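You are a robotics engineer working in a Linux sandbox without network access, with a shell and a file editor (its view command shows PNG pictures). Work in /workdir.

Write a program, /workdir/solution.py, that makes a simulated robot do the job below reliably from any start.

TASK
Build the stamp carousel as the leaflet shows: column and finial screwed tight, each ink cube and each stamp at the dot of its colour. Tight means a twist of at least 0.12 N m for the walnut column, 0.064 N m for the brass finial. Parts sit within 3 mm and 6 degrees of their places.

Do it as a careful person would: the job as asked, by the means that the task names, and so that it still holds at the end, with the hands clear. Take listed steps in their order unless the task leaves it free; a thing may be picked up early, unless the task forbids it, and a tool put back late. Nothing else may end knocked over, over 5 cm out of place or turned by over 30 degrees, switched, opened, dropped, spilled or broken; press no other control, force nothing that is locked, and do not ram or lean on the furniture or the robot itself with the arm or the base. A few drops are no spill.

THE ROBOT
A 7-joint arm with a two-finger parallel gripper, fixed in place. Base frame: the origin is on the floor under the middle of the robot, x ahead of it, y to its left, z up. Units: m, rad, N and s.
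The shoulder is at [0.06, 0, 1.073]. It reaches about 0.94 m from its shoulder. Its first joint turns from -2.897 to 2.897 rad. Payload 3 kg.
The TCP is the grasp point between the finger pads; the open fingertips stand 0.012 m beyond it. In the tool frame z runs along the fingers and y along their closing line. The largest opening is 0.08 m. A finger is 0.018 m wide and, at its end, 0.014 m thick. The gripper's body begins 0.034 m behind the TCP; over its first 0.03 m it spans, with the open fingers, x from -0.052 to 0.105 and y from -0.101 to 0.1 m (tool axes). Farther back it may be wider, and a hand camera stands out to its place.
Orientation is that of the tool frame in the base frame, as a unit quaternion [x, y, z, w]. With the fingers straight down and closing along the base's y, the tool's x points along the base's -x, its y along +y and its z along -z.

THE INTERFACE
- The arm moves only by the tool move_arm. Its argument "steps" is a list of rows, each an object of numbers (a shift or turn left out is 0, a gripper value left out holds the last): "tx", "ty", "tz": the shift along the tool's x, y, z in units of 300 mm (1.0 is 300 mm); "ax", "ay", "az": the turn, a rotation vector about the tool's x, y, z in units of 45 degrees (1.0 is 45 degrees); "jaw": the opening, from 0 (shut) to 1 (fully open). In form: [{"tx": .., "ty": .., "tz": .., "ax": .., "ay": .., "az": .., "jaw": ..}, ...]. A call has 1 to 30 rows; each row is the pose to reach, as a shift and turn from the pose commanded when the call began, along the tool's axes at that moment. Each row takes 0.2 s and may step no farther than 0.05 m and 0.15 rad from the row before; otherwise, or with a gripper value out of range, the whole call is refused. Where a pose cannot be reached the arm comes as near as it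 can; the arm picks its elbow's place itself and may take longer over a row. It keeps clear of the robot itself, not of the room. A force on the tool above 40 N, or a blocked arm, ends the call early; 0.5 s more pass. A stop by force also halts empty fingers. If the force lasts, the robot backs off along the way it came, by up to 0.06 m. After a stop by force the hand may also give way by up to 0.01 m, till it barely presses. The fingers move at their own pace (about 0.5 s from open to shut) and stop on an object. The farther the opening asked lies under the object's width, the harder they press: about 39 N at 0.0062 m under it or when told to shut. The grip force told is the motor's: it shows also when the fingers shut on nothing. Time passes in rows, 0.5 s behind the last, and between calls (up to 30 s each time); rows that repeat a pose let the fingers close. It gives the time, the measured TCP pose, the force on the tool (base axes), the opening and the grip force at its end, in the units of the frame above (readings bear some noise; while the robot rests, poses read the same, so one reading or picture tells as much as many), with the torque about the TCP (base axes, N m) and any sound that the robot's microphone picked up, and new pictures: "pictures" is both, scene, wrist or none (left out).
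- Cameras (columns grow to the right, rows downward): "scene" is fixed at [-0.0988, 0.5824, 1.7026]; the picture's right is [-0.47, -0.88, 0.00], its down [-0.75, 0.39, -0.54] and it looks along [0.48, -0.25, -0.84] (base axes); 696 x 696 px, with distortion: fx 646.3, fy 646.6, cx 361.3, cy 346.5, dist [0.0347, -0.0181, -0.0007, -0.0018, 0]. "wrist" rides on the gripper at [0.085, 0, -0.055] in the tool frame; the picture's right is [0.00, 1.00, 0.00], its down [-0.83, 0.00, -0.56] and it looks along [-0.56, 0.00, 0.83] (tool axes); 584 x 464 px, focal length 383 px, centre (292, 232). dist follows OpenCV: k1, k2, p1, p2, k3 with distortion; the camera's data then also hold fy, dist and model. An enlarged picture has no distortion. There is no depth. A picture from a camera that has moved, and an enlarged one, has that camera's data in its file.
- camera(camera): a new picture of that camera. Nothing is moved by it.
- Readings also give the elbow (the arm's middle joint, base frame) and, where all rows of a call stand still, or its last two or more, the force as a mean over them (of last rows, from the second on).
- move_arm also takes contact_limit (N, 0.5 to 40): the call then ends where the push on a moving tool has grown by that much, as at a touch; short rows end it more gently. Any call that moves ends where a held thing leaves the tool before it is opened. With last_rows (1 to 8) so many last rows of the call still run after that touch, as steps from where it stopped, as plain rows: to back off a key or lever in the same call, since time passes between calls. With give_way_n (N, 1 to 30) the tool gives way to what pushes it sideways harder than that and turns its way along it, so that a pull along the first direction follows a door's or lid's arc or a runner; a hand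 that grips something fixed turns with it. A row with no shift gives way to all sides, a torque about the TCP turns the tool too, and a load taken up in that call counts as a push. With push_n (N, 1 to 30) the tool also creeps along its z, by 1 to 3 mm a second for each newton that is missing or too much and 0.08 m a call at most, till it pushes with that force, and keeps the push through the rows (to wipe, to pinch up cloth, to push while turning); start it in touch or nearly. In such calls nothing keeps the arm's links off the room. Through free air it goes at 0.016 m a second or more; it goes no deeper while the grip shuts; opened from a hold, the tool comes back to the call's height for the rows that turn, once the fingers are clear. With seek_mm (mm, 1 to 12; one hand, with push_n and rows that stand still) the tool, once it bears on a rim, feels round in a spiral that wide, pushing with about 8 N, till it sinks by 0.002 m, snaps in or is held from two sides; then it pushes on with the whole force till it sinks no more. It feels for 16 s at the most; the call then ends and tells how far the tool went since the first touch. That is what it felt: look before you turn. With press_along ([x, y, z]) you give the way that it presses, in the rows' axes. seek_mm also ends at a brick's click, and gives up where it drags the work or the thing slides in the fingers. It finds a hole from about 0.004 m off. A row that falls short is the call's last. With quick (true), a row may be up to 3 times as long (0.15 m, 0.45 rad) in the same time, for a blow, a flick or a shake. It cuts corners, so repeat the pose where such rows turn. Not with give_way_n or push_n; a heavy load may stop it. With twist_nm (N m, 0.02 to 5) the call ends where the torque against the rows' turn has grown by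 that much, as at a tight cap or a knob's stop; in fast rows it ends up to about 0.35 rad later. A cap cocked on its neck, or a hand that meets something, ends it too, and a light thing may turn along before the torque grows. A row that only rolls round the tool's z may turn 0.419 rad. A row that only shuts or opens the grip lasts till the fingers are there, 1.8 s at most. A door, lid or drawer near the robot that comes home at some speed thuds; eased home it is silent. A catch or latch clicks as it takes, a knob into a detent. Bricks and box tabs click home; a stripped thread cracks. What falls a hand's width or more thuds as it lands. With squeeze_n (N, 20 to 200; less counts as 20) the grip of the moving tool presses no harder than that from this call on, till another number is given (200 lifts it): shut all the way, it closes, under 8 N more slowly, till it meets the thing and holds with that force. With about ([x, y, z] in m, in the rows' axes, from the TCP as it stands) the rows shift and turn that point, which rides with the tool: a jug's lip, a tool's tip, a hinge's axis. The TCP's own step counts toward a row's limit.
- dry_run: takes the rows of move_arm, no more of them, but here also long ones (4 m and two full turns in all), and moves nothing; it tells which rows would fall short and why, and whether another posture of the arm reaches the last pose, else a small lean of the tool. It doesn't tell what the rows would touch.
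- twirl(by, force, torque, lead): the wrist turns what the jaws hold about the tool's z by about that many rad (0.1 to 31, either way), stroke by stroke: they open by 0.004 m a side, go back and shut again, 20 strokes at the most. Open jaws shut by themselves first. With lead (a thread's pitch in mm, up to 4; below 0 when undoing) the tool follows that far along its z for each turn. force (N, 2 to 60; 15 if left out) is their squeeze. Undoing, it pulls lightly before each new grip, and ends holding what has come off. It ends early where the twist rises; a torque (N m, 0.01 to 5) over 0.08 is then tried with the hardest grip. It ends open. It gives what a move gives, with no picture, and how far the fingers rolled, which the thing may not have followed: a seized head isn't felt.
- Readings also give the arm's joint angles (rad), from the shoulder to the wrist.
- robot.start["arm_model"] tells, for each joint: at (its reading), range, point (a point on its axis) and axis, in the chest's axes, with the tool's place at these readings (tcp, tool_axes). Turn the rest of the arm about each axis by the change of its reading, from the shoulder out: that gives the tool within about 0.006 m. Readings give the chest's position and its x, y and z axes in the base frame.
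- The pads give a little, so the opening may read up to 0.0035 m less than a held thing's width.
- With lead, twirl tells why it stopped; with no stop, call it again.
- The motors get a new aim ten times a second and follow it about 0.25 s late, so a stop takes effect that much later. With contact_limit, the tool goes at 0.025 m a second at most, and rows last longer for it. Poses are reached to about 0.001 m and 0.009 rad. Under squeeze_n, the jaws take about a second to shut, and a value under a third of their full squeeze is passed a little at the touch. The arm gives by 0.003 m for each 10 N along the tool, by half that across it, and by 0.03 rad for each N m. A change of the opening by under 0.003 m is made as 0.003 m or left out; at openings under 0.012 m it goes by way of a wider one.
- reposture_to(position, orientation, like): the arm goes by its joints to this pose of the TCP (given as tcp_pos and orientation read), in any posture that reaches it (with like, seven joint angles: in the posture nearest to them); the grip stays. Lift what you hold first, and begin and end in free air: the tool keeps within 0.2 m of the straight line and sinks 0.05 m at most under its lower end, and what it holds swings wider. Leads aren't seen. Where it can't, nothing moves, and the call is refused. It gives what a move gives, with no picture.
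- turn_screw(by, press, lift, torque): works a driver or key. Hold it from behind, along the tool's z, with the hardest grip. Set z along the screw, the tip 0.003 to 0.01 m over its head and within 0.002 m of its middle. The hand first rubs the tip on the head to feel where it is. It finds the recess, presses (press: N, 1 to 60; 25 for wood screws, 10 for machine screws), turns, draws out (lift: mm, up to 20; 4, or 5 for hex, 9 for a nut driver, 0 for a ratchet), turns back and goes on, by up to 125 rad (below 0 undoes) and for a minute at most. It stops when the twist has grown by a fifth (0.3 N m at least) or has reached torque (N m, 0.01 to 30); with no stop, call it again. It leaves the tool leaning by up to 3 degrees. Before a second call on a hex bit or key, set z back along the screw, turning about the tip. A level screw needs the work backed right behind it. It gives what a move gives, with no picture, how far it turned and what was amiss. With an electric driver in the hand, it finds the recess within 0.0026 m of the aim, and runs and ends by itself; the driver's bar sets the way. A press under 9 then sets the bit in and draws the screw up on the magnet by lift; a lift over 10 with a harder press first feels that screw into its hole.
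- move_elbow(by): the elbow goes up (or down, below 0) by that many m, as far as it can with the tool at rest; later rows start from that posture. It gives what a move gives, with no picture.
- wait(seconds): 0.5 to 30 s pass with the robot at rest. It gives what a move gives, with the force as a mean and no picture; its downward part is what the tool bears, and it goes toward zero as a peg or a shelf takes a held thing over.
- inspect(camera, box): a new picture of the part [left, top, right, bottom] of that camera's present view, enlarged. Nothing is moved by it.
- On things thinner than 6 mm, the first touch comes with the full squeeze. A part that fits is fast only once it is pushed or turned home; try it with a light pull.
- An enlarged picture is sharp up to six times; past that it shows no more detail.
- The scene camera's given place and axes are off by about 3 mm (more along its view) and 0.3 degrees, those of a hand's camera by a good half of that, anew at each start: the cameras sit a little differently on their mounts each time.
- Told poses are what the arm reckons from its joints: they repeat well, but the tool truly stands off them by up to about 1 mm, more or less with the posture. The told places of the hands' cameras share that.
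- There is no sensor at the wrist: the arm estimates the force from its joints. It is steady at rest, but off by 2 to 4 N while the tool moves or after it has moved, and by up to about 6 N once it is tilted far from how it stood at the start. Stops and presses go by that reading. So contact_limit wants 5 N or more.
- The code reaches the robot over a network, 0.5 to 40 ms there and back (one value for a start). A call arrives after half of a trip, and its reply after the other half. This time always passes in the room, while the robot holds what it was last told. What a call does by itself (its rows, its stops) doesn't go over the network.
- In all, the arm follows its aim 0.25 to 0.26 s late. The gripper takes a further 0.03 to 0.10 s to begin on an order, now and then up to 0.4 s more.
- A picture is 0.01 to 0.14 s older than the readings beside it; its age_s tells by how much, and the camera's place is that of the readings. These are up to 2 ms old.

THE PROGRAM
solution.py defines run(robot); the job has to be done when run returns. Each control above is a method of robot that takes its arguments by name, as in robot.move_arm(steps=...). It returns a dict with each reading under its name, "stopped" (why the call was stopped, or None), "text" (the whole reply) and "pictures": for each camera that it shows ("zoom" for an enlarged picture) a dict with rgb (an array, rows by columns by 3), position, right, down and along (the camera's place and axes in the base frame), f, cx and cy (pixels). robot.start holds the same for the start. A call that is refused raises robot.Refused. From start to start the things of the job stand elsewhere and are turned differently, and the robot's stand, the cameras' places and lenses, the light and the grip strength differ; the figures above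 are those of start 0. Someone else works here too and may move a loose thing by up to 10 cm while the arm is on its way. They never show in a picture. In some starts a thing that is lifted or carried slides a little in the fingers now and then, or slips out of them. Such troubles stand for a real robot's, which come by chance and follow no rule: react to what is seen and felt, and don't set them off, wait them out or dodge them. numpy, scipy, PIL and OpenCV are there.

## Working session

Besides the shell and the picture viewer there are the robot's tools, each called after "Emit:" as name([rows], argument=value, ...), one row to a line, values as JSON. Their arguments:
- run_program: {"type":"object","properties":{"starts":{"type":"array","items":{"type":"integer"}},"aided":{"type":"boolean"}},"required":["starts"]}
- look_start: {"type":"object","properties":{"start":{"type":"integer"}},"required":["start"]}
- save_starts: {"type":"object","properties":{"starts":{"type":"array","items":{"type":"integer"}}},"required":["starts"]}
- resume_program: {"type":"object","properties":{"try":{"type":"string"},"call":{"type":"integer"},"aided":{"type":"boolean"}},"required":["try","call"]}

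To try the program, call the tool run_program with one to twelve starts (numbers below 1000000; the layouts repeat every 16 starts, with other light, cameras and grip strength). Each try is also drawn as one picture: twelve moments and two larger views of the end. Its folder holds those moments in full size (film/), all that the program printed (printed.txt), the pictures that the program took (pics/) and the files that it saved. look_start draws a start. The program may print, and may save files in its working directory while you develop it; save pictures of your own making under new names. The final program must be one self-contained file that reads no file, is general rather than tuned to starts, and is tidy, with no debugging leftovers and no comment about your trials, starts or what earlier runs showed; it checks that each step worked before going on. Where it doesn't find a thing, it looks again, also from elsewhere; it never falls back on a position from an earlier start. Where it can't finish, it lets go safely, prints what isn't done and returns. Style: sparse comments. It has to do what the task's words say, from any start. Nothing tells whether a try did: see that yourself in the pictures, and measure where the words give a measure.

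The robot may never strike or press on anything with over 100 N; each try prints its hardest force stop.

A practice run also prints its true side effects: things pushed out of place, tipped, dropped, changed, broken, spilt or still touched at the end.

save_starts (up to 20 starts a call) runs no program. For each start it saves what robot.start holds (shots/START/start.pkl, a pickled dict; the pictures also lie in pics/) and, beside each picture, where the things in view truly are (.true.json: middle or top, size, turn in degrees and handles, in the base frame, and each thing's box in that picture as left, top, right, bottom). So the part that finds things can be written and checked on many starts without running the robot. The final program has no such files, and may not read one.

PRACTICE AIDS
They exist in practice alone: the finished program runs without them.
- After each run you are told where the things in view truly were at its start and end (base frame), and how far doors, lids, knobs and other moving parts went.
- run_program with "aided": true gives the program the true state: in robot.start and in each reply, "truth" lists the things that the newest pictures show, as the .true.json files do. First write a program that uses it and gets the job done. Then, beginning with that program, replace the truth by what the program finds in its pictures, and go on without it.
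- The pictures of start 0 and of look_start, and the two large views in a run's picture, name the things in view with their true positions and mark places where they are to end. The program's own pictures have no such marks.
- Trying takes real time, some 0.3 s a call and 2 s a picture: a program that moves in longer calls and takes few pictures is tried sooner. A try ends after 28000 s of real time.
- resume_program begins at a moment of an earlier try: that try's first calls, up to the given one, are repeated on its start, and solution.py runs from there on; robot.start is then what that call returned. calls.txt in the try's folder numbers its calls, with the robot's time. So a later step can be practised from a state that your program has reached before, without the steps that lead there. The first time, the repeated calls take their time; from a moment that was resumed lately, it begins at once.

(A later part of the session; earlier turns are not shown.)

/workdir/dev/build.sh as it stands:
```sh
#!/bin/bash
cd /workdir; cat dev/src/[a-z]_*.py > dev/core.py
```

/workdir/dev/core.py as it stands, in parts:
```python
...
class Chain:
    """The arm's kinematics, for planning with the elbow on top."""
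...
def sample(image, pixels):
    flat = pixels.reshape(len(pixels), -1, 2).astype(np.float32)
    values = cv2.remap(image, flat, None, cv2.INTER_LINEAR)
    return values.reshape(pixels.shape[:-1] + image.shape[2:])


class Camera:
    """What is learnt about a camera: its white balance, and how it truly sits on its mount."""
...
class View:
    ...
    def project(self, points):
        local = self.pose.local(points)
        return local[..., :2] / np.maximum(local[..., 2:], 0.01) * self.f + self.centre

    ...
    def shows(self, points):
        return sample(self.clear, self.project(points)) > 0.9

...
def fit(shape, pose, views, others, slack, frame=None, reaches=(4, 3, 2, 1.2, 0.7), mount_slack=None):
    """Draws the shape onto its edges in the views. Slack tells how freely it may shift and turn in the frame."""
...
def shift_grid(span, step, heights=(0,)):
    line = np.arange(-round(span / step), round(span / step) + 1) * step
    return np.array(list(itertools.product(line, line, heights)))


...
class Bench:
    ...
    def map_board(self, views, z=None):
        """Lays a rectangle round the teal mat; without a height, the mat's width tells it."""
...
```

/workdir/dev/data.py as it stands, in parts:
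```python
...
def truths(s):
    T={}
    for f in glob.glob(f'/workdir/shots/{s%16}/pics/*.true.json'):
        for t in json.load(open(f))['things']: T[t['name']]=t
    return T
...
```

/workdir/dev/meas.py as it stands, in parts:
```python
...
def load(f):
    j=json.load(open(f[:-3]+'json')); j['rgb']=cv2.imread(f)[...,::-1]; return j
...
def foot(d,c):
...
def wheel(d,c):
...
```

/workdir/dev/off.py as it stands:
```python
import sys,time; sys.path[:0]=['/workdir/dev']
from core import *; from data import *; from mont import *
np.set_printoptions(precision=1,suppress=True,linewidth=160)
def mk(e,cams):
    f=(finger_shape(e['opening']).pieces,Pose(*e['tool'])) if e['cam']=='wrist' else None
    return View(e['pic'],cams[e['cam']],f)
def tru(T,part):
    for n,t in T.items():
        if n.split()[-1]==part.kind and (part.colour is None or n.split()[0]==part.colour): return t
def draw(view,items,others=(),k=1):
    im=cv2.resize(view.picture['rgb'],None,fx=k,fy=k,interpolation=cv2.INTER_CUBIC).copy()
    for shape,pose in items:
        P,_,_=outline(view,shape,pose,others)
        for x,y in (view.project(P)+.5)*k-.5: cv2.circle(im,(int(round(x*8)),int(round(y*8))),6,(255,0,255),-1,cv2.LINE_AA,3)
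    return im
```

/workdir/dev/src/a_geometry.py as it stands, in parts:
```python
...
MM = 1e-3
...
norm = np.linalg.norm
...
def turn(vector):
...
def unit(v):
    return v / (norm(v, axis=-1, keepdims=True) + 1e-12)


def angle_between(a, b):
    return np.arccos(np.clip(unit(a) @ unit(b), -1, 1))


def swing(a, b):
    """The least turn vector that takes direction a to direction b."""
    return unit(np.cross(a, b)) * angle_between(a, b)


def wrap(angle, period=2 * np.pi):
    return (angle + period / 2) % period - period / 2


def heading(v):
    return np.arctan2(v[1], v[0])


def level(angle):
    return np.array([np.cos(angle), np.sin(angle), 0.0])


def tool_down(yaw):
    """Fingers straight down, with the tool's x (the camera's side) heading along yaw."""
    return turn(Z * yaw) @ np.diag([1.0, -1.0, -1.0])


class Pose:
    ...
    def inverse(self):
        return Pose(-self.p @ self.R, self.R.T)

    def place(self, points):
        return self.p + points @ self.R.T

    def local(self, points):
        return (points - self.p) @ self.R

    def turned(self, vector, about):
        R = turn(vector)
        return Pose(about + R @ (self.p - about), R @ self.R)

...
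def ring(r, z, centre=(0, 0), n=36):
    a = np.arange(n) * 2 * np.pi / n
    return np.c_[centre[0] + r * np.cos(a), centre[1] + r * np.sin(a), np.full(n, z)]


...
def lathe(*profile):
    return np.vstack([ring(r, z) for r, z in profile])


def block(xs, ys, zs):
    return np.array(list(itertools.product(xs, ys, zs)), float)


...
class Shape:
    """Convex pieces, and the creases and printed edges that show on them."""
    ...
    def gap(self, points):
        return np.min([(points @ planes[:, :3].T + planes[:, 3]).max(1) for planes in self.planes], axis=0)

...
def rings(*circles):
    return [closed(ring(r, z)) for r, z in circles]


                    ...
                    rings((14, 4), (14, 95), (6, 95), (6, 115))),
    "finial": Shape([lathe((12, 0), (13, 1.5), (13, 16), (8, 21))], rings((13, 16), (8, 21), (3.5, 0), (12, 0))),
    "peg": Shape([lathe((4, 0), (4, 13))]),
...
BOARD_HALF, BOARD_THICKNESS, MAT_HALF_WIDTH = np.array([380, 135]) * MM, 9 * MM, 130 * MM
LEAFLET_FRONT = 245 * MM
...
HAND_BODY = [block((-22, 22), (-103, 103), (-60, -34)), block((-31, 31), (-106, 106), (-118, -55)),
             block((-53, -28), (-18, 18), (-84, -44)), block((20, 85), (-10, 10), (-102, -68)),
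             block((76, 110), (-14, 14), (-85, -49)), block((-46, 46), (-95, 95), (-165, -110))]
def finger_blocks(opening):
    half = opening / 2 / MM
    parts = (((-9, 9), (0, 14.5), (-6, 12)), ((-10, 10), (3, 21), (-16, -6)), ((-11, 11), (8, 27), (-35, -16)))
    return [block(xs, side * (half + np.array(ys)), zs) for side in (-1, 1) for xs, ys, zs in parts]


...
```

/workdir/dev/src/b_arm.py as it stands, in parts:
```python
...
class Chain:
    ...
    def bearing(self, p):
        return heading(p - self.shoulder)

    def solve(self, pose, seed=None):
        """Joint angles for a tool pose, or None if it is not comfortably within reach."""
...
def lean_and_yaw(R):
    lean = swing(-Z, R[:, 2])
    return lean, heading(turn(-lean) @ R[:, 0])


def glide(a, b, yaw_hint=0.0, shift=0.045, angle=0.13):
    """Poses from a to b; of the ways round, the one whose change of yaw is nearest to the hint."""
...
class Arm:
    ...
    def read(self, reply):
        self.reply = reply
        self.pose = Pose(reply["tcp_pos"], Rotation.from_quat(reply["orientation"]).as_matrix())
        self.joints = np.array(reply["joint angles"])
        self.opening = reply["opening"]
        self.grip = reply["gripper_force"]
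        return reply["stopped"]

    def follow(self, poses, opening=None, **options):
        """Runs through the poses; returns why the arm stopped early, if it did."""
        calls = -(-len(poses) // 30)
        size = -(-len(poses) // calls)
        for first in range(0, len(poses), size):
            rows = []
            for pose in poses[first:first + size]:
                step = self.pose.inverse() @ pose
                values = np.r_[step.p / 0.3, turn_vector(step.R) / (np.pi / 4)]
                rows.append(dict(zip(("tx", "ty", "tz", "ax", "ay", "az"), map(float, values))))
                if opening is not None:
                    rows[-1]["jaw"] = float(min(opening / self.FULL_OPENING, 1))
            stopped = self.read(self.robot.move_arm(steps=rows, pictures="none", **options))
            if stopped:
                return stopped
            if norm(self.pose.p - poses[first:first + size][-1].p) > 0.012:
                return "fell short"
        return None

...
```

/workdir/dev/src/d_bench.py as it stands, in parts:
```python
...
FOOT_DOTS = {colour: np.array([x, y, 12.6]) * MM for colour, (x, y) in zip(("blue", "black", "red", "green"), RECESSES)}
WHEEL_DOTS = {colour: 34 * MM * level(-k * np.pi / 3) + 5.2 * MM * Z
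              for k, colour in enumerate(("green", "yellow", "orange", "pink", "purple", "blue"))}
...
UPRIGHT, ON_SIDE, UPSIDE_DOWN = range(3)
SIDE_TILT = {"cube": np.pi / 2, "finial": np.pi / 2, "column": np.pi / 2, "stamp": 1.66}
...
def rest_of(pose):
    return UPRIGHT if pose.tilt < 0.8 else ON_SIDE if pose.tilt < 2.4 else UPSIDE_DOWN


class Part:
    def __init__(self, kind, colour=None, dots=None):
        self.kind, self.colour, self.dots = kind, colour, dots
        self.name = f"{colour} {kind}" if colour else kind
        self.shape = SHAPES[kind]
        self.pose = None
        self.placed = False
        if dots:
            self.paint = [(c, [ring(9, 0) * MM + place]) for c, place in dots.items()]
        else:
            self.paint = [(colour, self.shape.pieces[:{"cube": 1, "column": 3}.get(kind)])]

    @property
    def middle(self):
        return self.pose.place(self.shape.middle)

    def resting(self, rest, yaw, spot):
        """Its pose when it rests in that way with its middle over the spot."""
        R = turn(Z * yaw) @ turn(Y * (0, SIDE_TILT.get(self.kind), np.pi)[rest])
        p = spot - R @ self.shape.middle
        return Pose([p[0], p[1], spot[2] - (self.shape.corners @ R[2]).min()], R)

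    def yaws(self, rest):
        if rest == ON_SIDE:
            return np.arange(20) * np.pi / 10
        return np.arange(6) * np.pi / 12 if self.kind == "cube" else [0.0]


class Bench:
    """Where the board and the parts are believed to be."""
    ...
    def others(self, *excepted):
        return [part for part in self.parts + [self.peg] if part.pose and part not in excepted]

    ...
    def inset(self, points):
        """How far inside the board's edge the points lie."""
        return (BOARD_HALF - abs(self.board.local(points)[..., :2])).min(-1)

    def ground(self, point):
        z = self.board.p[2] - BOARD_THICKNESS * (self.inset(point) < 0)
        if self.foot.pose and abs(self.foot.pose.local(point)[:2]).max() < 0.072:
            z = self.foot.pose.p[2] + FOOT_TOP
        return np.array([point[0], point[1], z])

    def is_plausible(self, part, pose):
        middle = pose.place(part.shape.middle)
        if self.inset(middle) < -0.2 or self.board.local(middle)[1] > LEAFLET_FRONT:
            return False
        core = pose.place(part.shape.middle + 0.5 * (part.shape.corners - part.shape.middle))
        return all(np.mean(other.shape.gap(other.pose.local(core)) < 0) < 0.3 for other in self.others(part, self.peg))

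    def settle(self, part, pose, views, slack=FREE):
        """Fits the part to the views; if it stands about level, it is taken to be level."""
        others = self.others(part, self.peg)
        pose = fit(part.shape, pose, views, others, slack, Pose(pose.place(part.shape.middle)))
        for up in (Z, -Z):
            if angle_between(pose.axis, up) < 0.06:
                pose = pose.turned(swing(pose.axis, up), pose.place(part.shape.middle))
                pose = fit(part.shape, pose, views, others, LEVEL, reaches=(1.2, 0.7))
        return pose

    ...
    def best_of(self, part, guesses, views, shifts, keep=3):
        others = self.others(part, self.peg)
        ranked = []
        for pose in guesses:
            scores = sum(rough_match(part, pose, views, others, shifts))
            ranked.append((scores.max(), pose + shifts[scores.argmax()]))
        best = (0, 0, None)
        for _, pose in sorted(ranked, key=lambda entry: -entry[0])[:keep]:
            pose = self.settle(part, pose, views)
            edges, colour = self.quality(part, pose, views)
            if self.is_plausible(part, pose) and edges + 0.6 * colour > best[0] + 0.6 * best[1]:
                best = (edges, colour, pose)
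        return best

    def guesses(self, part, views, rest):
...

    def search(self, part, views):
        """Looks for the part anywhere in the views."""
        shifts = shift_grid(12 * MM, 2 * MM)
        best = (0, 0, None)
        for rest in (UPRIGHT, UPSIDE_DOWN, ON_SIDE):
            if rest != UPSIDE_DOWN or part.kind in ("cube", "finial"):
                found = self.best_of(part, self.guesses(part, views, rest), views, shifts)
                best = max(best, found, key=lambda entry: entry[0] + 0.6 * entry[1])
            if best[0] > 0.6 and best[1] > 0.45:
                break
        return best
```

```bash
cd /workdir/dev; python - <<'E'
p='src/a_geometry.py'; s=open(p).read()
s=s.replace('''Shape([lathe((12, 0), (13, 1.5), (13, 16), (8, 21))], rings((13, 16), (8, 21), (3.5, 0), (12, 0)))''','''Shape([lathe((9, 0), (13, 4), (13, 16), (8, 21))], rings((9, 0), (13, 4), (13, 16), (8, 21)))''')
open(p,'w').write(s)
p='src/b_arm.py'; s=open(p).read()
s=s.replace("calls = -(-len(poses) // 30)","calls = -(-len(poses) // 22)")
open(p,'w').write(s)
p='src/d_bench.py'; s=open(p).read()
s=s.replace('''        others = self.others(part, self.peg)
        pose = fit(part.shape, pose, views, others, slack, Pose(pose.place(part.shape.middle)))
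''','''        others = self.others(part, self.peg)
        pose = fit(part.shape, pose, views, others, slack, Pose(pose.place(part.shape.middle)))
        if part is self.finial and is_wrong_way_round(pose, views):
            pose = pose.turned(pose.R[:, 1] * np.pi, pose.place(10.2 * MM * Z))
            pose = fit(part.shape, pose, views, others, slack, Pose(pose.place(part.shape.middle)))
''')
s=s.replace('''class Part:
''','''def is_wrong_way_round(pose, views):
    """The finial's ends look alike, but for the dark hole in the lower one."""
    evidence = 0
    for view, (height, sign) in itertools.product(views, ((0, -1), (21, 1))):
        facing = sign * pose.axis @ unit(view.pose.p - pose.p)
        hole, face = pose.place(ring(1.5, height) * MM), pose.place(ring(6, height) * MM)
        if facing > 0.25 and view.shows(face).all():
            hole, face = (np.median(sample(view.brightness, view.project(points))) for points in (hole, face))
            evidence += sign * facing * np.clip(0.8 - hole / max(face, 0.01), -0.2, 0.2)
    return evidence > 0


class Part:
''')
s=s.replace('''    def search(self, part, views):
        """Looks for the part anywhere in the views."""''','''    def search(self, part, views):
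        """Looks for the part anywhere in the views; tells whether it was found."""''')
s=s.replace('''            if rest != UPSIDE_DOWN or part.kind in ("cube", "finial"):
                found = self.best_of(part, self.guesses(part, views, rest), views, shifts)
                best = max(best, found, key=lambda entry: entry[0] + 0.6 * entry[1])
            if best[0] > 0.6 and best[1] > 0.45:
                break
        return best
''','''            if rest != UPSIDE_DOWN or part.kind == "cube":
                best = max(best, self.best_of(part, self.guesses(part, views, rest), views, shifts), key=merit)
            if merit(best) > 0.8:
                break
        return self.accept(part, best, 0.3)

    def remeasure(self, part, views, span=6 * MM):
        """Looks for the part close to where it is believed to be; tells whether it was found."""
        shifts = shift_grid(span, 1.5 * MM, np.array([-6, -3, 0, 3, 6]) * MM)
        best = self.best_of(part, [part.pose], views, shifts)
        if not part.dots and (best[0] < 0.62 or best[2].tilt > 0.01):
            leans = [part.pose.turned(0.27 * level(k * np.pi / 3), part.middle) for k in range(6)]
            leans.append(part.pose.turned(swing(part.pose.axis, Z), part.middle))
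            best = max(best, self.best_of(part, leans, views, shifts), key=merit)
        return self.accept(part, best, 0.45)

    def accept(self, part, found, least):
        edges, colour, pose = found
        if edges < least or colour < 0.15:
            return False
        self.update(part, pose)
        return True

    def update(self, part, pose):
        """Notes a new pose; the parts already fitted go along with the foot, the hanging stamps with the wheel."""
        riders = self.parts if part is self.foot else self.stamps if part is self.wheel else []
        for rider in riders:
            if rider.placed and rider is not part:
                rider.pose = pose @ part.pose.inverse() @ rider.pose
        part.pose = pose
''')
s=s.replace('''            if self.is_plausible(part, pose) and edges + 0.6 * colour > best[0] + 0.6 * best[1]:
                best = (edges, colour, pose)
''','''            if self.is_plausible(part, pose):
                best = max(best, (edges, colour, pose), key=merit)
''')
s=s.replace('''def is_wrong_way_round''','''def merit(found):
    return found[0] + 0.6 * found[1]


def is_wrong_way_round''',1)
open(p,'w').write(s)
E
cat > src/e_plan.py <<'E'


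# ---------------------------------------------------------------- planning

GRIPS = {  # heights along a part's axis at which it may be gripped, with its width there; the first serves to fit it
    "cube": ((14, 32), (9, 32)), "finial": ((8, 26), (13, 26)), "wheel": ((14, 30),),
    "stamp": ((53, 24), (7, 32), (30, 10)), "column": ((104, 12), (75, 22), (45, 22))}
SETTLES_FROM = {"cube": 0.2, "finial": 0.2, "wheel": 0.03, "stamp": 0.06, "column": 0.05}
GRIP_DEPTH, JAW_ROOM, HOVER = 7 * MM, 13 * MM, 60 * MM


class Grasp:
    def __init__(self, part, height, width, around, pitch):
        self.style = (height, pitch)
        self.width = width * MM
        self.opening = self.width + JAW_ROOM
        R = turn(Z * around) @ turn(Y * pitch) @ tool_down(0)
        self.hand = Pose(Z * height * MM - GRIP_DEPTH * R[:, 2], R)
        self.tool = part.pose @ self.hand
        self.hover = self.tool + -HOVER * self.tool.axis
        self.lean = angle_between(self.tool.axis, -Z)
        self.is_straight = pitch == 0 and height == GRIPS[part.kind][0][0]


class Planner:
    def __init__(self, bench, arm):
        self.bench, self.arm = bench, arm

    def is_free(self, tool, opening, margin, close=(), load=None):
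        """Whether the hand, and its load (a part and its pose in the hand), keep clear of everything."""
        bench = self.bench
        boxes = np.array(HAND_BODY + finger_blocks(opening)) * MM
        corners = tool.place(boxes.reshape(-1, 3))
        x, y, z = bench.board.local(corners).T
        z = z + BOARD_THICKNESS * (bench.inset(corners) < -3 * MM)
        if z.min() < 2 * MM or np.any((y > LEAFLET_FRONT + 0.45 * z) & (z < 0.29)):
            return False
        skin = None
        if load:
            skin = (tool @ load[1]).place(load[0].shape.skin)
        for part in bench.others(load and load[0]):
            if norm(part.middle - tool.p) > part.shape.radius + 0.2:
                continue
            room = 1.5 * MM if part in close else margin
            points = tool.local(part.pose.place(part.shape.skin))
            outside = np.maximum(boxes[:, :1] - points, points - boxes[:, -1:]).clip(0)
            if norm(outside, axis=2).min() < room:
                return False
            points = corners if skin is None or part in close else np.vstack([corners, skin])
            points = points[norm(points - part.middle, axis=1) < part.shape.radius + room]
            if len(points) and part.shape.gap(part.pose.local(points)).min() < 0.7 * room:
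                return False
        return True

    def can_stand(self, tool, opening, margin=10 * MM, load=None):
        return self.is_free(tool, opening, margin, (), load) and self.arm.chain.solve(tool) is not None

    def can_work(self, tool, retreat, opening, margin, close=(), load=None):
        """Whether the tool can get to a pose along a straight line, and back."""
        close = (self.bench.foot, self.bench.wheel, *close)
        return (all(self.is_free(tool + retreat * t, opening, margin, close, load) for t in (0, 0.25, 0.5, 1))
                and all(self.arm.chain.solve(tool + retreat * t) is not None for t in (0, 1)))

    def awkwardness(self, tool):
        """How far the wrist is rolled from the middle of its range."""
        return abs(wrap(lean_and_yaw(tool.R)[1] - self.arm.chain.bearing(tool.p) - 3.9))

    def route(self, goal, opening, load):
        """Up, across and down, no higher than need be."""
        start, chain = self.arm.pose, self.arm.chain
        joints = chain.solve(goal)
        roll = 0 if joints is None else joints[6] - self.arm.joints[6]
        hint = wrap(chain.bearing(goal.p) - chain.bearing(start.p)) - roll
        for z in max(start.p[2], goal.p[2]) + np.arange(0, 0.25, 0.015):
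            a, b = (pose + Z * (z - pose.p[2]) for pose in (start, goal))
            way = glide(a, b, hint, shift=0.02, angle=0.2)[:-1]
            if all(self.is_free(pose, opening, 14 * MM, (), load) for pose in way):
                break
        shift = 0.03 if load else 0.045
        legs = [glide(start, a, shift=shift), glide(a, b, hint, shift), glide(b, goal, shift=shift)]
        return [leg for leg, rise in zip(legs, (z - start.p[2], 1, z - goal.p[2])) if rise > 2 * MM]

    def grasps(self, part, straight):
        """Ways to grip the part as it lies, the plainest first."""
        if part.kind == "cube":
            arounds = np.arange(4) * np.pi / 2
        else:
            arounds = heading(part.pose.R[2]) + np.arange(24) * np.pi / 12
        pitches = [0] if straight else np.radians(np.arange(-176, 184, 8))
        grips = GRIPS[part.kind][:1 if straight else None]
        ranked = []
        for (rank, (height, width)), around in itertools.product(enumerate(grips), arounds):
            roll = abs(part.pose.R[2] @ level(around + np.pi / 2))
            for pitch in pitches if roll < 0.5 else ():
                if part.pose.R[2] @ (np.cos(pitch) * Z + np.sin(pitch) * level(around)) > 0.55:
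                    grasp = Grasp(part, height, width, around, pitch)
                    ranked.append((grasp.lean + 2 * roll + 0.3 * rank + 0.1 * self.awkwardness(grasp.tool), grasp))
        return [grasp for _, grasp in sorted(ranked, key=lambda entry: entry[0])]

    def can_take(self, part, grasp, margin):
        return self.can_work(grasp.tool, grasp.hover.p - grasp.tool.p, grasp.opening, margin, [part])

    def straight_grasp(self, part, liking=None):
        if rest_of(part.pose) != UPRIGHT:
            return None
        grasps = self.grasps(part, straight=True)
        if liking:
            grasps.sort(key=lambda grasp: norm(grasp.tool.R - liking.tool.R) > 0.3)
        return next((grasp for margin in (8 * MM, 4 * MM) for grasp in grasps if self.can_take(part, grasp, margin)),
                    None)

    def free_spots(self, part):
        """Places on the mat with room all round, at a handy reach."""
        bench = self.bench
        spots = bench.board.place(block(np.arange(-0.32, 0.33, 0.02), np.arange(-0.08, 0.09, 0.02), [0]))
        room = np.full(len(spots), 0.1)
        for other in bench.others(part):
            skin = other.pose.place(other.shape.skin[::4])
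            room = np.minimum(room, norm(spots[:, None, :2] - skin[:, :2], axis=2).min(1))
        reach = norm((spots - bench.shoulder)[:, :2], axis=1)
        cost = 0.1 * norm(spots - part.middle, axis=1) + 2 * (abs(reach - 0.56) - 0.13).clip(0) - room
        return [spots[i] for i in np.argsort(cost) if room[i] > 35 * MM][:24]

    def set_down_pitches(self, part, hand, rest, opening):
        """Pitches of the hand that leave the part at rest in that way, with the tool's place above the ground."""
        held, options = hand.inverse(), []
        for pitch in np.radians(np.arange(-80, 81, 2)):
            tool = Pose(np.zeros(3), tool_down(0) @ turn(Y * pitch))
            pose = tool @ held
            miss = abs(pose.tilt - (0 if rest == UPRIGHT else SIDE_TILT.get(part.kind, 9)))
            if miss < SETTLES_FROM[part.kind]:
                tool = tool + -np.r_[pose.place(part.shape.middle)[:2], pose.place(part.shape.corners)[:, 2].min()]
                if tool.place(np.vstack(HAND_BODY + finger_blocks(opening)) * MM)[:, 2].min() > 2.5 * MM:
                    options.append((miss, tool))
        return sorted(options, key=lambda entry: entry[0])[:1]

    def set_down(self, part, hand, rest, opening, spots):
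        for _, tool in self.set_down_pitches(part, hand, rest, opening):
            for spot in spots:
                tools = [Pose(spot, turn(Z * k * np.pi / 6)) @ tool for k in range(12)]
                for pose in sorted(tools, key=self.awkwardness):
                    if all(self.can_work(pose, way, opening, 10 * MM, (), (part, hand.inverse()))
                           for way in (Z * HOVER, -pose.axis * HOVER)):
                        return pose
        return None

    def removal(self, part):
        """A grasp, and the rest to leave the part in, that bring it nearer to standing within easy reach."""
        spots = self.free_spots(part)
        grasps = self.grasps(part, straight=False)
        for rest, margin in itertools.product((UPRIGHT, ON_SIDE), (8 * MM, 4 * MM)):
            misses, hopeless = {}, set()
            for grasp in grasps:
                if grasp.style not in misses:
                    options = self.set_down_pitches(part, grasp.hand, rest, grasp.opening)
                    misses[grasp.style] = options[0][0] if options else None
            usable = [grasp for grasp in grasps if misses[grasp.style] is not None]
            for grasp in sorted(usable, key=lambda grasp: int(misses[grasp.style] / 0.07)):
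                if grasp.style not in hopeless and self.can_take(part, grasp, margin):
                    if self.set_down(part, grasp.hand, rest, grasp.opening, spots):
                        return grasp, rest
                    hopeless.add(grasp.style)
        return None, None
E
./build.sh; cat > t_plan.py <<'E'
from off import *
import pickle
class R:
    def __init__(s,st): s.start=st
for s in [int(a) for a in sys.argv[1:]]:
    st=pickle.load(open(f'/workdir/shots/{s}/start.pkl','rb')); T=truths(s); arm=Arm(R(st)); B=Bench(arm.chain.shoulder); P=Planner(B,arm)
    tb=T['teal craft board']; B.board=Pose([*tb['centre'][:2],.7495],turn(Z*np.radians(tb['yaw'])))
    for p in B.parts:
        t=tru(T,p)
        if t is None: print('missing',p.name); continue
        c=np.array(t['centre']); Rm=turn(Z*np.radians(t['yaw']))
        if t['tilt']:
            if p.kind=='cube': Rm=turn(B.board.R[:,0]*np.radians(t['tilt']))@Rm
            else: Rm=Rm@turn(Y*np.radians(t['tilt']))
        p.pose=Pose(c-Rm@p.shape.middle,Rm)
    out=[]; t0=time.time(); F=B.foot.pose
    for p in [*B.cubes,B.column,B.wheel,B.finial,*B.stamps]:
        if p.pose is None: continue
        for k in range(5):
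            g=P.straight_grasp(p)
            if g: break
            g,rest=P.removal(p)
            if g is None: out.append(p.name+' STUCK'); break
            tool=P.set_down(p,g.hand,rest,g.opening,P.free_spots(p)); new=tool@g.hand.inverse()
            out.append('%s[h%d lean%d ->%d lean%d tilt%d]'%(p.name,g.style[0],np.degrees(g.lean),rest,np.degrees(angle_between(tool.axis,-Z)),np.degrees(new.tilt)))
            p.pose=p.resting(rest,heading(new.axis),B.ground(new.place(p.shape.middle)))
        if p.kind=='column': B.peg.pose=p.pose
        if p.kind=='cube': p.pose=F@Pose(FOOT_DOTS[p.colour])
        elif p.kind=='stamp': p.pose=B.wheel.pose@Pose(unit(WHEEL_DOTS[p.colour]*[1,1,0])*.06-Z*.039)
        else: p.pose=F@Pose(Z*{'column':.018,'wheel':.113,'finial':.134}[p.kind])
    print(s,'%.0fs'%(time.time()-t0),out)
E
(python t_plan.py 0 1 2 3 4 5 6 7 > /tmp/a.txt 2>&1 & python t_plan.py 8 9 10 11 12 13 14 15 > /tmp/b.txt 2>&1; wait); cat /tmp/a.txt /tmp/b.txt
```

```text
Traceback (most recent call last):
  File "/workdir/dev/t_plan.py", line 7, in <module>
    tb=T['teal craft board']; B.board=Pose([*tb['centre'][:2],.7495],turn(Z*np.radians(tb['yaw'])))
       ~^^^^^^^^^^^^^^^^^^^^
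KeyError: 'teal craft board'
8 1s ['pink stamp[h53 lean8 ->0 lean8 tilt0]']
9 0s []
10 1s ['pink stamp[h53 lean16 ->0 lean16 tilt0]']
11 2s ['pink stamp[h53 lean24 ->0 lean24 tilt0]', 'blue stamp[h53 lean8 ->0 lean8 tilt0]']
12 1s ['brass finial[h13 lean8 ->0 lean8 tilt0]', 'pink stamp[h53 lean16 ->0 lean16 tilt0]']
13 4s ['green stamp[h53 lean1 ->1 lean0 tilt95]', 'green stamp[h53 lean0 ->1 lean0 tilt95]', 'green stamp[h53 lean0 ->1 lean0 tilt95]', 'green stamp[h53 lean0 ->1 lean0 tilt95]', 'green stamp[h53 lean0 ->1 lean0 tilt95]']
14 3s ['brass finial[h8 lean28 ->1 lean52 tilt99]', 'brass finial[h8 lean2 ->1 lean2 tilt90]', 'brass finial[h8 lean2 ->1 lean2 tilt90]', 'brass finial[h8 lean2 ->1 lean2 tilt90]', 'brass finial[h8 lean2 ->1 lean2 tilt90]']
15 1s ['brass finial[h13 lean8 ->0 lean8 tilt0]']
```

```bash
cd /workdir/dev; python - <<'E'
p='src/e_plan.py'; s=open(p).read()
s=s.replace("self.hand = Pose(Z * height * MM - GRIP_DEPTH * R[:, 2], R)","depth = GRIP_DEPTH + 2 * MM * abs(np.sin(2 * pitch))\n        self.hand = Pose(Z * height * MM - depth * R[:, 2], R)")
s=s.replace("np.radians(np.arange(-176, 184, 8))","np.radians(np.arange(-176, 184, 4))")
open(p,'w').write(s)
p='t_plan.py'; s=open(p).read()
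s=s.replace("tb=T['teal craft board']; B.board=Pose([*tb['centre'][:2],.7495],turn(Z*np.radians(tb['yaw'])))","""tb=T.get('teal craft board')
    if tb: B.board=Pose([*tb['centre'][:2],.7495],turn(Z*np.radians(tb['yaw'])))
    else: B.map_board([View(st['pictures']['scene'],Camera('scene',None))],.7495)""")
open(p,'w').write(s)
E
./build.sh; (python t_plan.py 0 1 2 3 4 5 6 7 > /tmp/a.txt 2>&1 & python t_plan.py 8 9 10 11 12 13 14 15 > /tmp/b.txt 2>&1; wait); cat /tmp/a.txt /tmp/b.txt
```

```text
0 1s ['green cube[h14 lean15 ->0 lean20 tilt0]']
1 5s ['green cube[h14 lean12 ->0 lean16 tilt0]', 'brass finial[h13 lean0 ->0 lean0 tilt0]', 'orange stamp[h7 lean0 ->1 lean16 tilt95]', 'orange stamp[h7 lean0 ->1 lean0 tilt95]', 'orange stamp[h53 lean15 ->0 lean80 tilt0]']
2 1s ['pink stamp[h53 lean4 ->0 lean4 tilt0]']
3 8s ['green stamp[h53 lean1 ->1 lean0 tilt95]', 'green stamp[h53 lean0 ->1 lean0 tilt95]', 'green stamp[h53 lean0 ->1 lean0 tilt95]', 'green stamp[h53 lean0 ->1 lean0 tilt95]', 'green stamp[h53 lean0 ->1 lean0 tilt95]']
missing black cube
missing green cube
4 8s ['green stamp[h53 lean0 ->1 lean0 tilt95]', 'green stamp[h53 lean0 ->1 lean0 tilt95]', 'green stamp[h53 lean0 ->1 lean0 tilt95]', 'green stamp[h53 lean0 ->1 lean0 tilt95]', 'green stamp[h53 lean0 ->1 lean0 tilt95]']
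5 5s ['green cube[h14 lean3 ->0 lean28 tilt0]', 'yellow stamp[h53 lean12 ->0 lean12 tilt0]', 'pink stamp[h53 lean16 ->0 lean16 tilt0]', 'blue stamp[h53 lean16 ->0 lean16 tilt0]']
6 5s ['pink stamp[h53 lean32 ->0 lean32 tilt0]', 'blue stamp[h53 lean20 ->0 lean20 tilt0]']
7 1s ['green cube[h14 lean9 ->0 lean12 tilt0]']
8 1s ['pink stamp[h53 lean4 ->0 lean4 tilt0]']
9 0s []
10 1s ['pink stamp[h53 lean12 ->0 lean12 tilt0]']
11 3s ['pink stamp[h53 lean20 ->0 lean20 tilt0]', 'blue stamp[h53 lean8 ->0 lean8 tilt0]']
12 2s ['brass finial[h13 lean4 ->0 lean4 tilt0]', 'pink stamp[h53 lean12 ->0 lean12 tilt0]']
13 8s ['green stamp[h53 lean1 ->1 lean0 tilt95]', 'green stamp[h53 lean0 ->1 lean0 tilt95]', 'green stamp[h53 lean0 ->1 lean0 tilt95]', 'green stamp[h53 lean0 ->1 lean0 tilt95]', 'green stamp[h53 lean0 ->1 lean0 tilt95]']
14 5s ['brass finial[h8 lean32 ->1 lean52 tilt95]', 'brass finial[h8 lean2 ->1 lean2 tilt90]', 'brass finial[h8 lean2 ->1 lean2 tilt90]', 'brass finial[h8 lean2 ->1 lean2 tilt90]', 'brass finial[h8 lean2 ->1 lean2 tilt90]']
15 1s ['brass finial[h13 lean4 ->0 lean4 tilt0]']
```

```bash
cd /workdir/dev; sed 's/^    out=\[\]; t0.*/    break/' t_plan.py | sed '/^    for p in \[\*B.cubes/,$d' > /tmp/dbg.py; cat >> /tmp/dbg.py <<'E'
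np.set_printoptions(precision=2)
print(arm.chain.low,arm.chain.high)
p=B.stamps[-1]; spots=P.free_spots(p); print(len(spots))
for g in P.grasps(p,False):
    o=P.set_down_pitches(p,g.hand,0,g.opening)
    if o and abs(g.tool.R[2,1])<.1: print(g.style[0],round(np.degrees(g.style[1])),round(np.degrees(g.lean)),'camz %.2f'%g.tool.R[2,0],round(np.degrees(o[0][0])),P.is_free(g.tool,g.opening,.004,[p]),arm.chain.solve(g.tool),P.set_down(p,g.hand,0,g.opening,spots) is not None)
E
PYTHONPATH=. python /tmp/dbg.py 3 | head -40
```

```text
Traceback (most recent call last):
  File "/tmp/dbg.py", line 1, in <module>
    from off import *
  File "/workdir/dev/off.py", line 2, in <module>
    from core import *; from data import *; from mont import *
    ^^^^^^^^^^^^^^^^^^
  File "/workdir/dev/core.py", line 4, in <module>
    import cv2
ModuleNotFoundError: No module named 'cv2'
```

```bash
cd /workdir/dev; cp /tmp/dbg.py dbg.py; python dbg.py 3 | head -40
```

```text
[-2.76 -1.63 -2.76  0.62 -2.56 -0.43 -3.35] [2.76 1.63 2.76 2.97 2.56 2.97 1.78]
24
53 -80 15 camz -0.26 0 True None True
53 -76 19 camz -0.33 0 True None True
53 -72 23 camz -0.39 0 True None True
53 52 43 camz 0.68 2 True None True
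53 -68 27 camz -0.45 0 True None True
53 48 47 camz 0.73 0 True None True
53 -64 31 camz -0.52 0 True None True
53 44 51 camz 0.78 0 True None True
53 -60 35 camz -0.57 0 False None True
53 40 55 camz 0.82 0 False None True
53 -56 39 camz -0.63 0 False None True
53 -52 43 camz -0.68 0 False None True
53 -48 47 camz -0.73 0 False None True
53 -44 51 camz -0.78 0 False None True
53 -40 55 camz -0.82 0 False None True
30 -64 31 camz -0.52 0 True None True
30 -60 35 camz -0.57 0 False None True
30 40 55 camz 0.82 0 False None True
30 -56 39 camz -0.63 0 False None True
30 -52 43 camz -0.68 0 False None True
30 -48 47 camz -0.73 0 False None True
30 -44 51 camz -0.78 0 False None True
30 -40 55 camz -0.82 0 False None True
```

```bash
cd /workdir/dev; python - <<'E'
p='src/e_plan.py'; s=open(p).read()
a=s.index("    def set_down_pitches"); 
s=s[:a]+'''    def set_down_stance(self, part, hand, rest, opening):
        """The tool's pose over a spot at the origin that leaves the part nearest to that rest, and how near."""
        held = hand.inverse()
        aim = 0 if rest == UPRIGHT else SIDE_TILT.get(part.kind, np.inf)
        tools = [Pose(np.zeros(3), tool_down(0) @ turn(Y * pitch)) for pitch in np.radians(np.arange(-60, 61))]
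        for miss, tool in sorted(((abs((t @ held).tilt - aim), t) for t in tools), key=lambda entry: entry[0]):
            if miss > SETTLES_FROM[part.kind]:
                break
            pose = tool @ held
            tool = tool + -np.r_[pose.place(part.shape.middle)[:2], pose.place(part.shape.corners)[:, 2].min()]
            if tool.place(np.vstack(HAND_BODY + finger_blocks(opening)) * MM)[:, 2].min() > 2.5 * MM:
                return tool, miss
        return None, np.inf

    def can_stand_up(self, pose):
        """Whether the arm could come at a lying part slantwise from its top end."""
        tool = Pose(pose.p + Z * 0.02, tool_down(heading(pose.axis) + np.pi) @ turn(Y * -0.85))
        return self.arm.chain.solve(tool) is not None

    def set_down(self, part, hand, rest, opening, spots):
        stance, _ = self.set_down_stance(part, hand, rest, opening)
        if stance is None:
            return None
        load = (part, hand.inverse())
        for choosy, spot in itertools.product((True, False) if rest == ON_SIDE else (False,), spots):
            for tool in sorted((Pose(spot, turn(Z * k * np.pi / 6)) @ stance for k in range(12)), key=self.awkwardness):
                if (not choosy or self.can_stand_up(tool @ load[1])) and all(
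                        self.can_work(tool, way * HOVER, opening, 10 * MM, (), load) for way in (Z, -tool.axis)):
                    return tool
        return None

    def removal(self, part):
        """A grasp, and the rest to leave the part in, that bring it nearer to standing within easy reach."""
        spots = self.free_spots(part)
        grasps = self.grasps(part, straight=False)
        styles = {grasp.style: grasp for grasp in grasps}
        for rest in (UPRIGHT, ON_SIDE):
            misses = {style: self.set_down_stance(part, grasp.hand, rest, grasp.opening)[1]
                      for style, grasp in styles.items()}
            usable = sorted((g for g in grasps if misses[g.style] < 1), key=lambda g: int(misses[g.style] / 0.07))
            for margin, grasp in itertools.product((8 * MM, 4 * MM), usable):
                if misses[grasp.style] < 1 and self.can_take(part, grasp, margin):
                    if self.set_down(part, grasp.hand, rest, grasp.opening, spots):
                        return grasp, rest
                    misses[grasp.style] = np.inf
        return None, None
'''
open(p,'w').write(s)
E
./build.sh; python - <<'E'
from core import *
print((tool_down(np.pi)@turn(Y*-.85)).round(2))
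E
(python t_plan.py 1 3 4 > /tmp/a.txt 2>&1 & python t_plan.py 13 14 > /tmp/b.txt 2>&1; wait); cat /tmp/a.txt /tmp/b.txt
```

```text
[[-0.66  0.    0.75]
 [ 0.    1.   -0.  ]
 [-0.75  0.   -0.66]]
1 9s ['green cube[h14 lean12 ->0 lean16 tilt0]', 'brass finial[h13 lean0 ->0 lean0 tilt0]', 'orange stamp[h7 lean0 ->1 lean17 tilt94]', 'orange stamp[h7 lean0 ->1 lean1 tilt94]', 'orange stamp[h53 lean0 ->1 lean1 tilt94]', 'orange stamp[h53 lean0 ->1 lean1 tilt94]', 'orange stamp[h53 lean0 ->1 lean1 tilt94]']
3 8s ['green stamp[h53 lean1 ->1 lean1 tilt94]', 'green stamp[h53 lean0 ->1 lean1 tilt94]', 'green stamp[h53 lean0 ->1 lean1 tilt94]', 'green stamp[h53 lean0 ->1 lean1 tilt94]', 'green stamp[h53 lean0 ->1 lean1 tilt94]']
missing black cube
missing green cube
4 8s ['green stamp[h53 lean0 ->1 lean1 tilt94]', 'green stamp[h53 lean0 ->1 lean1 tilt94]', 'green stamp[h53 lean0 ->1 lean1 tilt94]', 'green stamp[h53 lean0 ->1 lean1 tilt94]', 'green stamp[h53 lean0 ->1 lean1 tilt94]']
13 8s ['green stamp[h53 lean1 ->1 lean1 tilt94]', 'green stamp[h53 lean0 ->1 lean1 tilt94]', 'green stamp[h53 lean0 ->1 lean1 tilt94]', 'green stamp[h53 lean0 ->1 lean1 tilt94]', 'green stamp[h53 lean0 ->1 lean1 tilt94]']
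14 5s ['brass finial[h8 lean32 ->1 lean53 tilt94]', 'brass finial[h8 lean10 ->1 lean10 tilt90]', 'brass finial[h8 lean10 ->1 lean10 tilt90]', 'brass finial[h8 lean10 ->1 lean10 tilt90]', 'brass finial[h8 lean10 ->1 lean10 tilt90]']
```

```bash
cd /workdir/dev; sed -i 's/turn(Y \* -0.85))/turn(Y * 0.85))/' src/e_plan.py; ./build.sh
(python t_plan.py 1 3 4 > /tmp/a.txt 2>&1 & python t_plan.py 13 14 > /tmp/b.txt 2>&1; wait); cat /tmp/a.txt /tmp/b.txt
```

```text
1 9s ['green cube[h14 lean12 ->0 lean16 tilt0]', 'brass finial[h13 lean0 ->0 lean0 tilt0]', 'orange stamp[h7 lean0 ->1 lean17 tilt94]', 'orange stamp[h7 lean0 ->1 lean1 tilt94]', 'orange stamp[h7 lean0 ->1 lean1 tilt94]', 'orange stamp[h7 lean0 ->1 lean1 tilt94]', 'orange stamp[h7 lean0 ->1 lean1 tilt94]']
3 8s ['green stamp[h53 lean1 ->1 lean1 tilt94]', 'green stamp[h53 lean0 ->1 lean1 tilt94]', 'green stamp[h53 lean0 ->1 lean1 tilt94]', 'green stamp[h53 lean0 ->1 lean1 tilt94]', 'green stamp[h53 lean0 ->1 lean1 tilt94]']
missing black cube
missing green cube
4 8s ['green stamp[h53 lean0 ->1 lean1 tilt94]', 'green stamp[h53 lean0 ->1 lean1 tilt94]', 'green stamp[h53 lean0 ->1 lean1 tilt94]', 'green stamp[h53 lean0 ->1 lean1 tilt94]', 'green stamp[h53 lean0 ->1 lean1 tilt94]']
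13 8s ['green stamp[h53 lean1 ->1 lean1 tilt94]', 'green stamp[h53 lean0 ->1 lean1 tilt94]', 'green stamp[h53 lean0 ->1 lean1 tilt94]', 'green stamp[h53 lean0 ->1 lean1 tilt94]', 'green stamp[h53 lean0 ->1 lean1 tilt94]']
14 5s ['brass finial[h8 lean32 ->1 lean53 tilt94]', 'brass finial[h8 lean2 ->1 lean2 tilt90]', 'brass finial[h8 lean2 ->1 lean2 tilt90]', 'brass finial[h8 lean2 ->1 lean2 tilt90]', 'brass finial[h8 lean2 ->1 lean2 tilt90]']
```

```bash
cd /workdir/dev; python - <<'E'
from off import *
import pickle
np.set_printoptions(precision=2)
st=pickle.load(open('/workdir/shots/3/start.pkl','rb')); ch=Chain(st); print(st['arm_model']['range'])
for r in (.45,.6):
  for h in range(0,360,45):
    tool=Pose(np.array([.06+r,0,.77]),tool_down(np.radians(h)+np.pi)@turn(Y*.85))
    lo,hi=ch.low.copy(),ch.high.copy(); q=ch.solve(tool); ch.low[[0,1,2,4,5,6]]=-9; ch.high[:]=9; q2=ch.solve(tool); ch.low,ch.high=lo,hi
    print(r,h,q is not None,q2)
E
```

```text
[[-2.86234, 2.86234], [-1.72788, 1.72788], [-2.86234, 2.86234], [0.10472, 3.03687], [-2.86234, 2.86234], [-0.57596, 3.12414], [-3.64774, 2.07694]]
0.45 0 True [-0.    0.73  0.    1.85 -0.    1.41 -0.  ]
0.45 45 True [ 0.17  0.66  0.    2.   -0.47  1.27 -0.28]
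0.45 90 True [ 0.24  0.52  0.    2.3  -1.09  0.97 -0.38]
0.45 135 True [ 0.15  0.42  0.    2.5  -2.03  0.74 -0.26]
0.45 180 False [-0.    0.82  0.    2.67 -0.   -1.19 -3.14]
0.45 225 True [-0.15  0.42  0.    2.5   2.02  0.74  0.26]
0.45 270 True [-0.24  0.52  0.    2.3   1.09  0.97  0.38]
0.45 315 True [-0.17  0.66  0.    2.    0.47  1.27  0.28]
0.6 0 True [-0.    1.23  0.    0.88  0.    1.88 -0.  ]
0.6 45 True [ 0.15  1.04  0.    1.27 -0.46  1.58 -0.45]
0.6 90 True [ 0.2   0.78  0.    1.79 -0.99  1.07 -0.64]
0.6 135 True [ 0.08  0.65  0.    2.06 -1.85  0.64 -0.57]
0.6 180 False [-0.    0.84  0.    2.26 -0.   -0.82 -3.14]
0.6 225 True [-0.09  0.65  0.    2.06  1.84  0.64  0.57]
0.6 270 True [-0.2   0.78  0.    1.79  0.99  1.07  0.64]
0.6 315 True [-0.15  1.04  0.    1.27  0.46  1.58  0.45]
```

```bash
cd /workdir/dev; sed '/^np.set_printoptions(precision=2)/,$d' dbg.py > d2.py; cat >> d2.py <<'E'
np.set_printoptions(precision=2)
p=B.stamps[-1]
g,rest=P.removal(p); tool=P.set_down(p,g.hand,rest,g.opening,P.free_spots(p)); new=tool@g.hand.inverse()
p.pose=p.resting(rest,heading(new.axis),B.ground(new.place(p.shape.middle))); print(p.pose.p,p.pose.axis,P.can_stand_up(p.pose))
spots=P.free_spots(p)
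for g in P.grasps(p,False):
    t,o=P.set_down_stance(p,g.hand,0,g.opening)
    if t and abs(g.tool.R[2,1])<.1: print(g.style[0],round(np.degrees(g.style[1])),round(np.degrees(g.lean)),'camz %.2f'%g.tool.R[2,0],round(np.degrees(o)),P.is_free(g.tool,g.opening,.004,[p]),arm.chain.solve(g.tool),P.can_take(p,g,.004),P.set_down(p,g.hand,0,g.opening,spots) is not None)
E
python d2.py 3 | head -14
```

```text
[0.42 0.55 0.77] [ 0.86 -0.5  -0.09] True
53 -60 35 camz -0.58 0 True [ 0.77  0.9   0.    1.52  0.7   1.04 -2.31] True True
53 -56 39 camz -0.63 0 False [ 0.75  0.92  0.    1.49  0.74  1.1  -2.34] False True
53 -52 43 camz -0.68 0 False [ 0.73  0.95  0.    1.45  0.78  1.17 -2.37] False True
53 -48 47 camz -0.73 0 False [ 0.71  0.98  0.    1.41  0.82  1.23 -2.39] False True
53 52 43 camz 0.68 1 True [0.73 0.95 0.   1.45 0.78 1.17 0.77] True True
53 -44 51 camz -0.78 0 False [ 0.69  1.01  0.    1.37  0.86  1.3  -2.41] False True
53 48 47 camz 0.73 0 True [0.71 0.98 0.   1.41 0.82 1.23 0.75] True True
53 -40 55 camz -0.82 0 False [ 0.67  1.05  0.    1.32  0.89  1.37 -2.42] False True
53 44 51 camz 0.78 0 True [0.69 1.02 0.   1.36 0.86 1.3  0.73] True True
53 40 55 camz 0.82 0 True [0.67 1.05 0.   1.32 0.89 1.37 0.72] True True
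30 -60 35 camz -0.58 0 True [ 0.8   0.88  0.    1.56  0.72  1.01 -2.3 ] True True
30 -56 39 camz -0.63 0 False [ 0.78  0.9   0.    1.52  0.76  1.07 -2.34] False True
30 -52 43 camz -0.68 0 False [ 0.76  0.93  0.    1.49  0.81  1.14 -2.37] False True
```

```bash
cd /workdir/dev; python - <<'E'
p='src/e_plan.py'; s=open(p).read()
a=s.index("    def can_stand_up"); b=s.index("    def set_down(self")
s=s[:a]+'''    def can_stand_up(self, part, pose, opening):
        """Whether the hand could come slantwise at the top end of a part lying there."""
        R = tool_down(heading(pose.axis) + np.pi) @ turn(Y * 0.87)
        tool = Pose(pose.place(Z * GRIPS[part.kind][0][0] * MM) - 0.015 * R[:, 2], R)
        return self.can_work(tool, -tool.axis * 1.3 * HOVER, opening, 20 * MM, (), (part, tool.inverse() @ pose))

'''+s[b:]
s=s.replace("self.can_stand_up(tool @ load[1])","self.can_stand_up(part, tool @ load[1], opening)")
open(p,'w').write(s)
E
./build.sh
(python t_plan.py 1 3 4 > /tmp/a.txt 2>&1 & python t_plan.py 13 14 > /tmp/b.txt 2>&1; wait); cat /tmp/a.txt /tmp/b.txt
```

```text
1 4s ['green cube[h14 lean12 ->0 lean16 tilt0]', 'brass finial[h13 lean0 ->0 lean0 tilt0]', 'orange stamp[h7 lean0 ->1 lean17 tilt94]', 'orange stamp[h53 lean43 ->0 lean51 tilt1]']
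3 3s ['green stamp[h53 lean1 ->1 lean1 tilt94]', 'green stamp[h53 lean43 ->0 lean51 tilt1]']
missing black cube
missing green cube
4 2s ['green stamp[h53 lean0 ->1 lean1 tilt94]', 'green stamp[h53 lean43 ->0 lean51 tilt1]']
13 2s ['green stamp[h53 lean1 ->1 lean1 tilt94]', 'green stamp[h53 lean43 ->0 lean51 tilt1]']
14 5s ['brass finial[h8 lean32 ->1 lean53 tilt94]', 'brass finial[h13 lean30 ->0 lean53 tilt7]']
```

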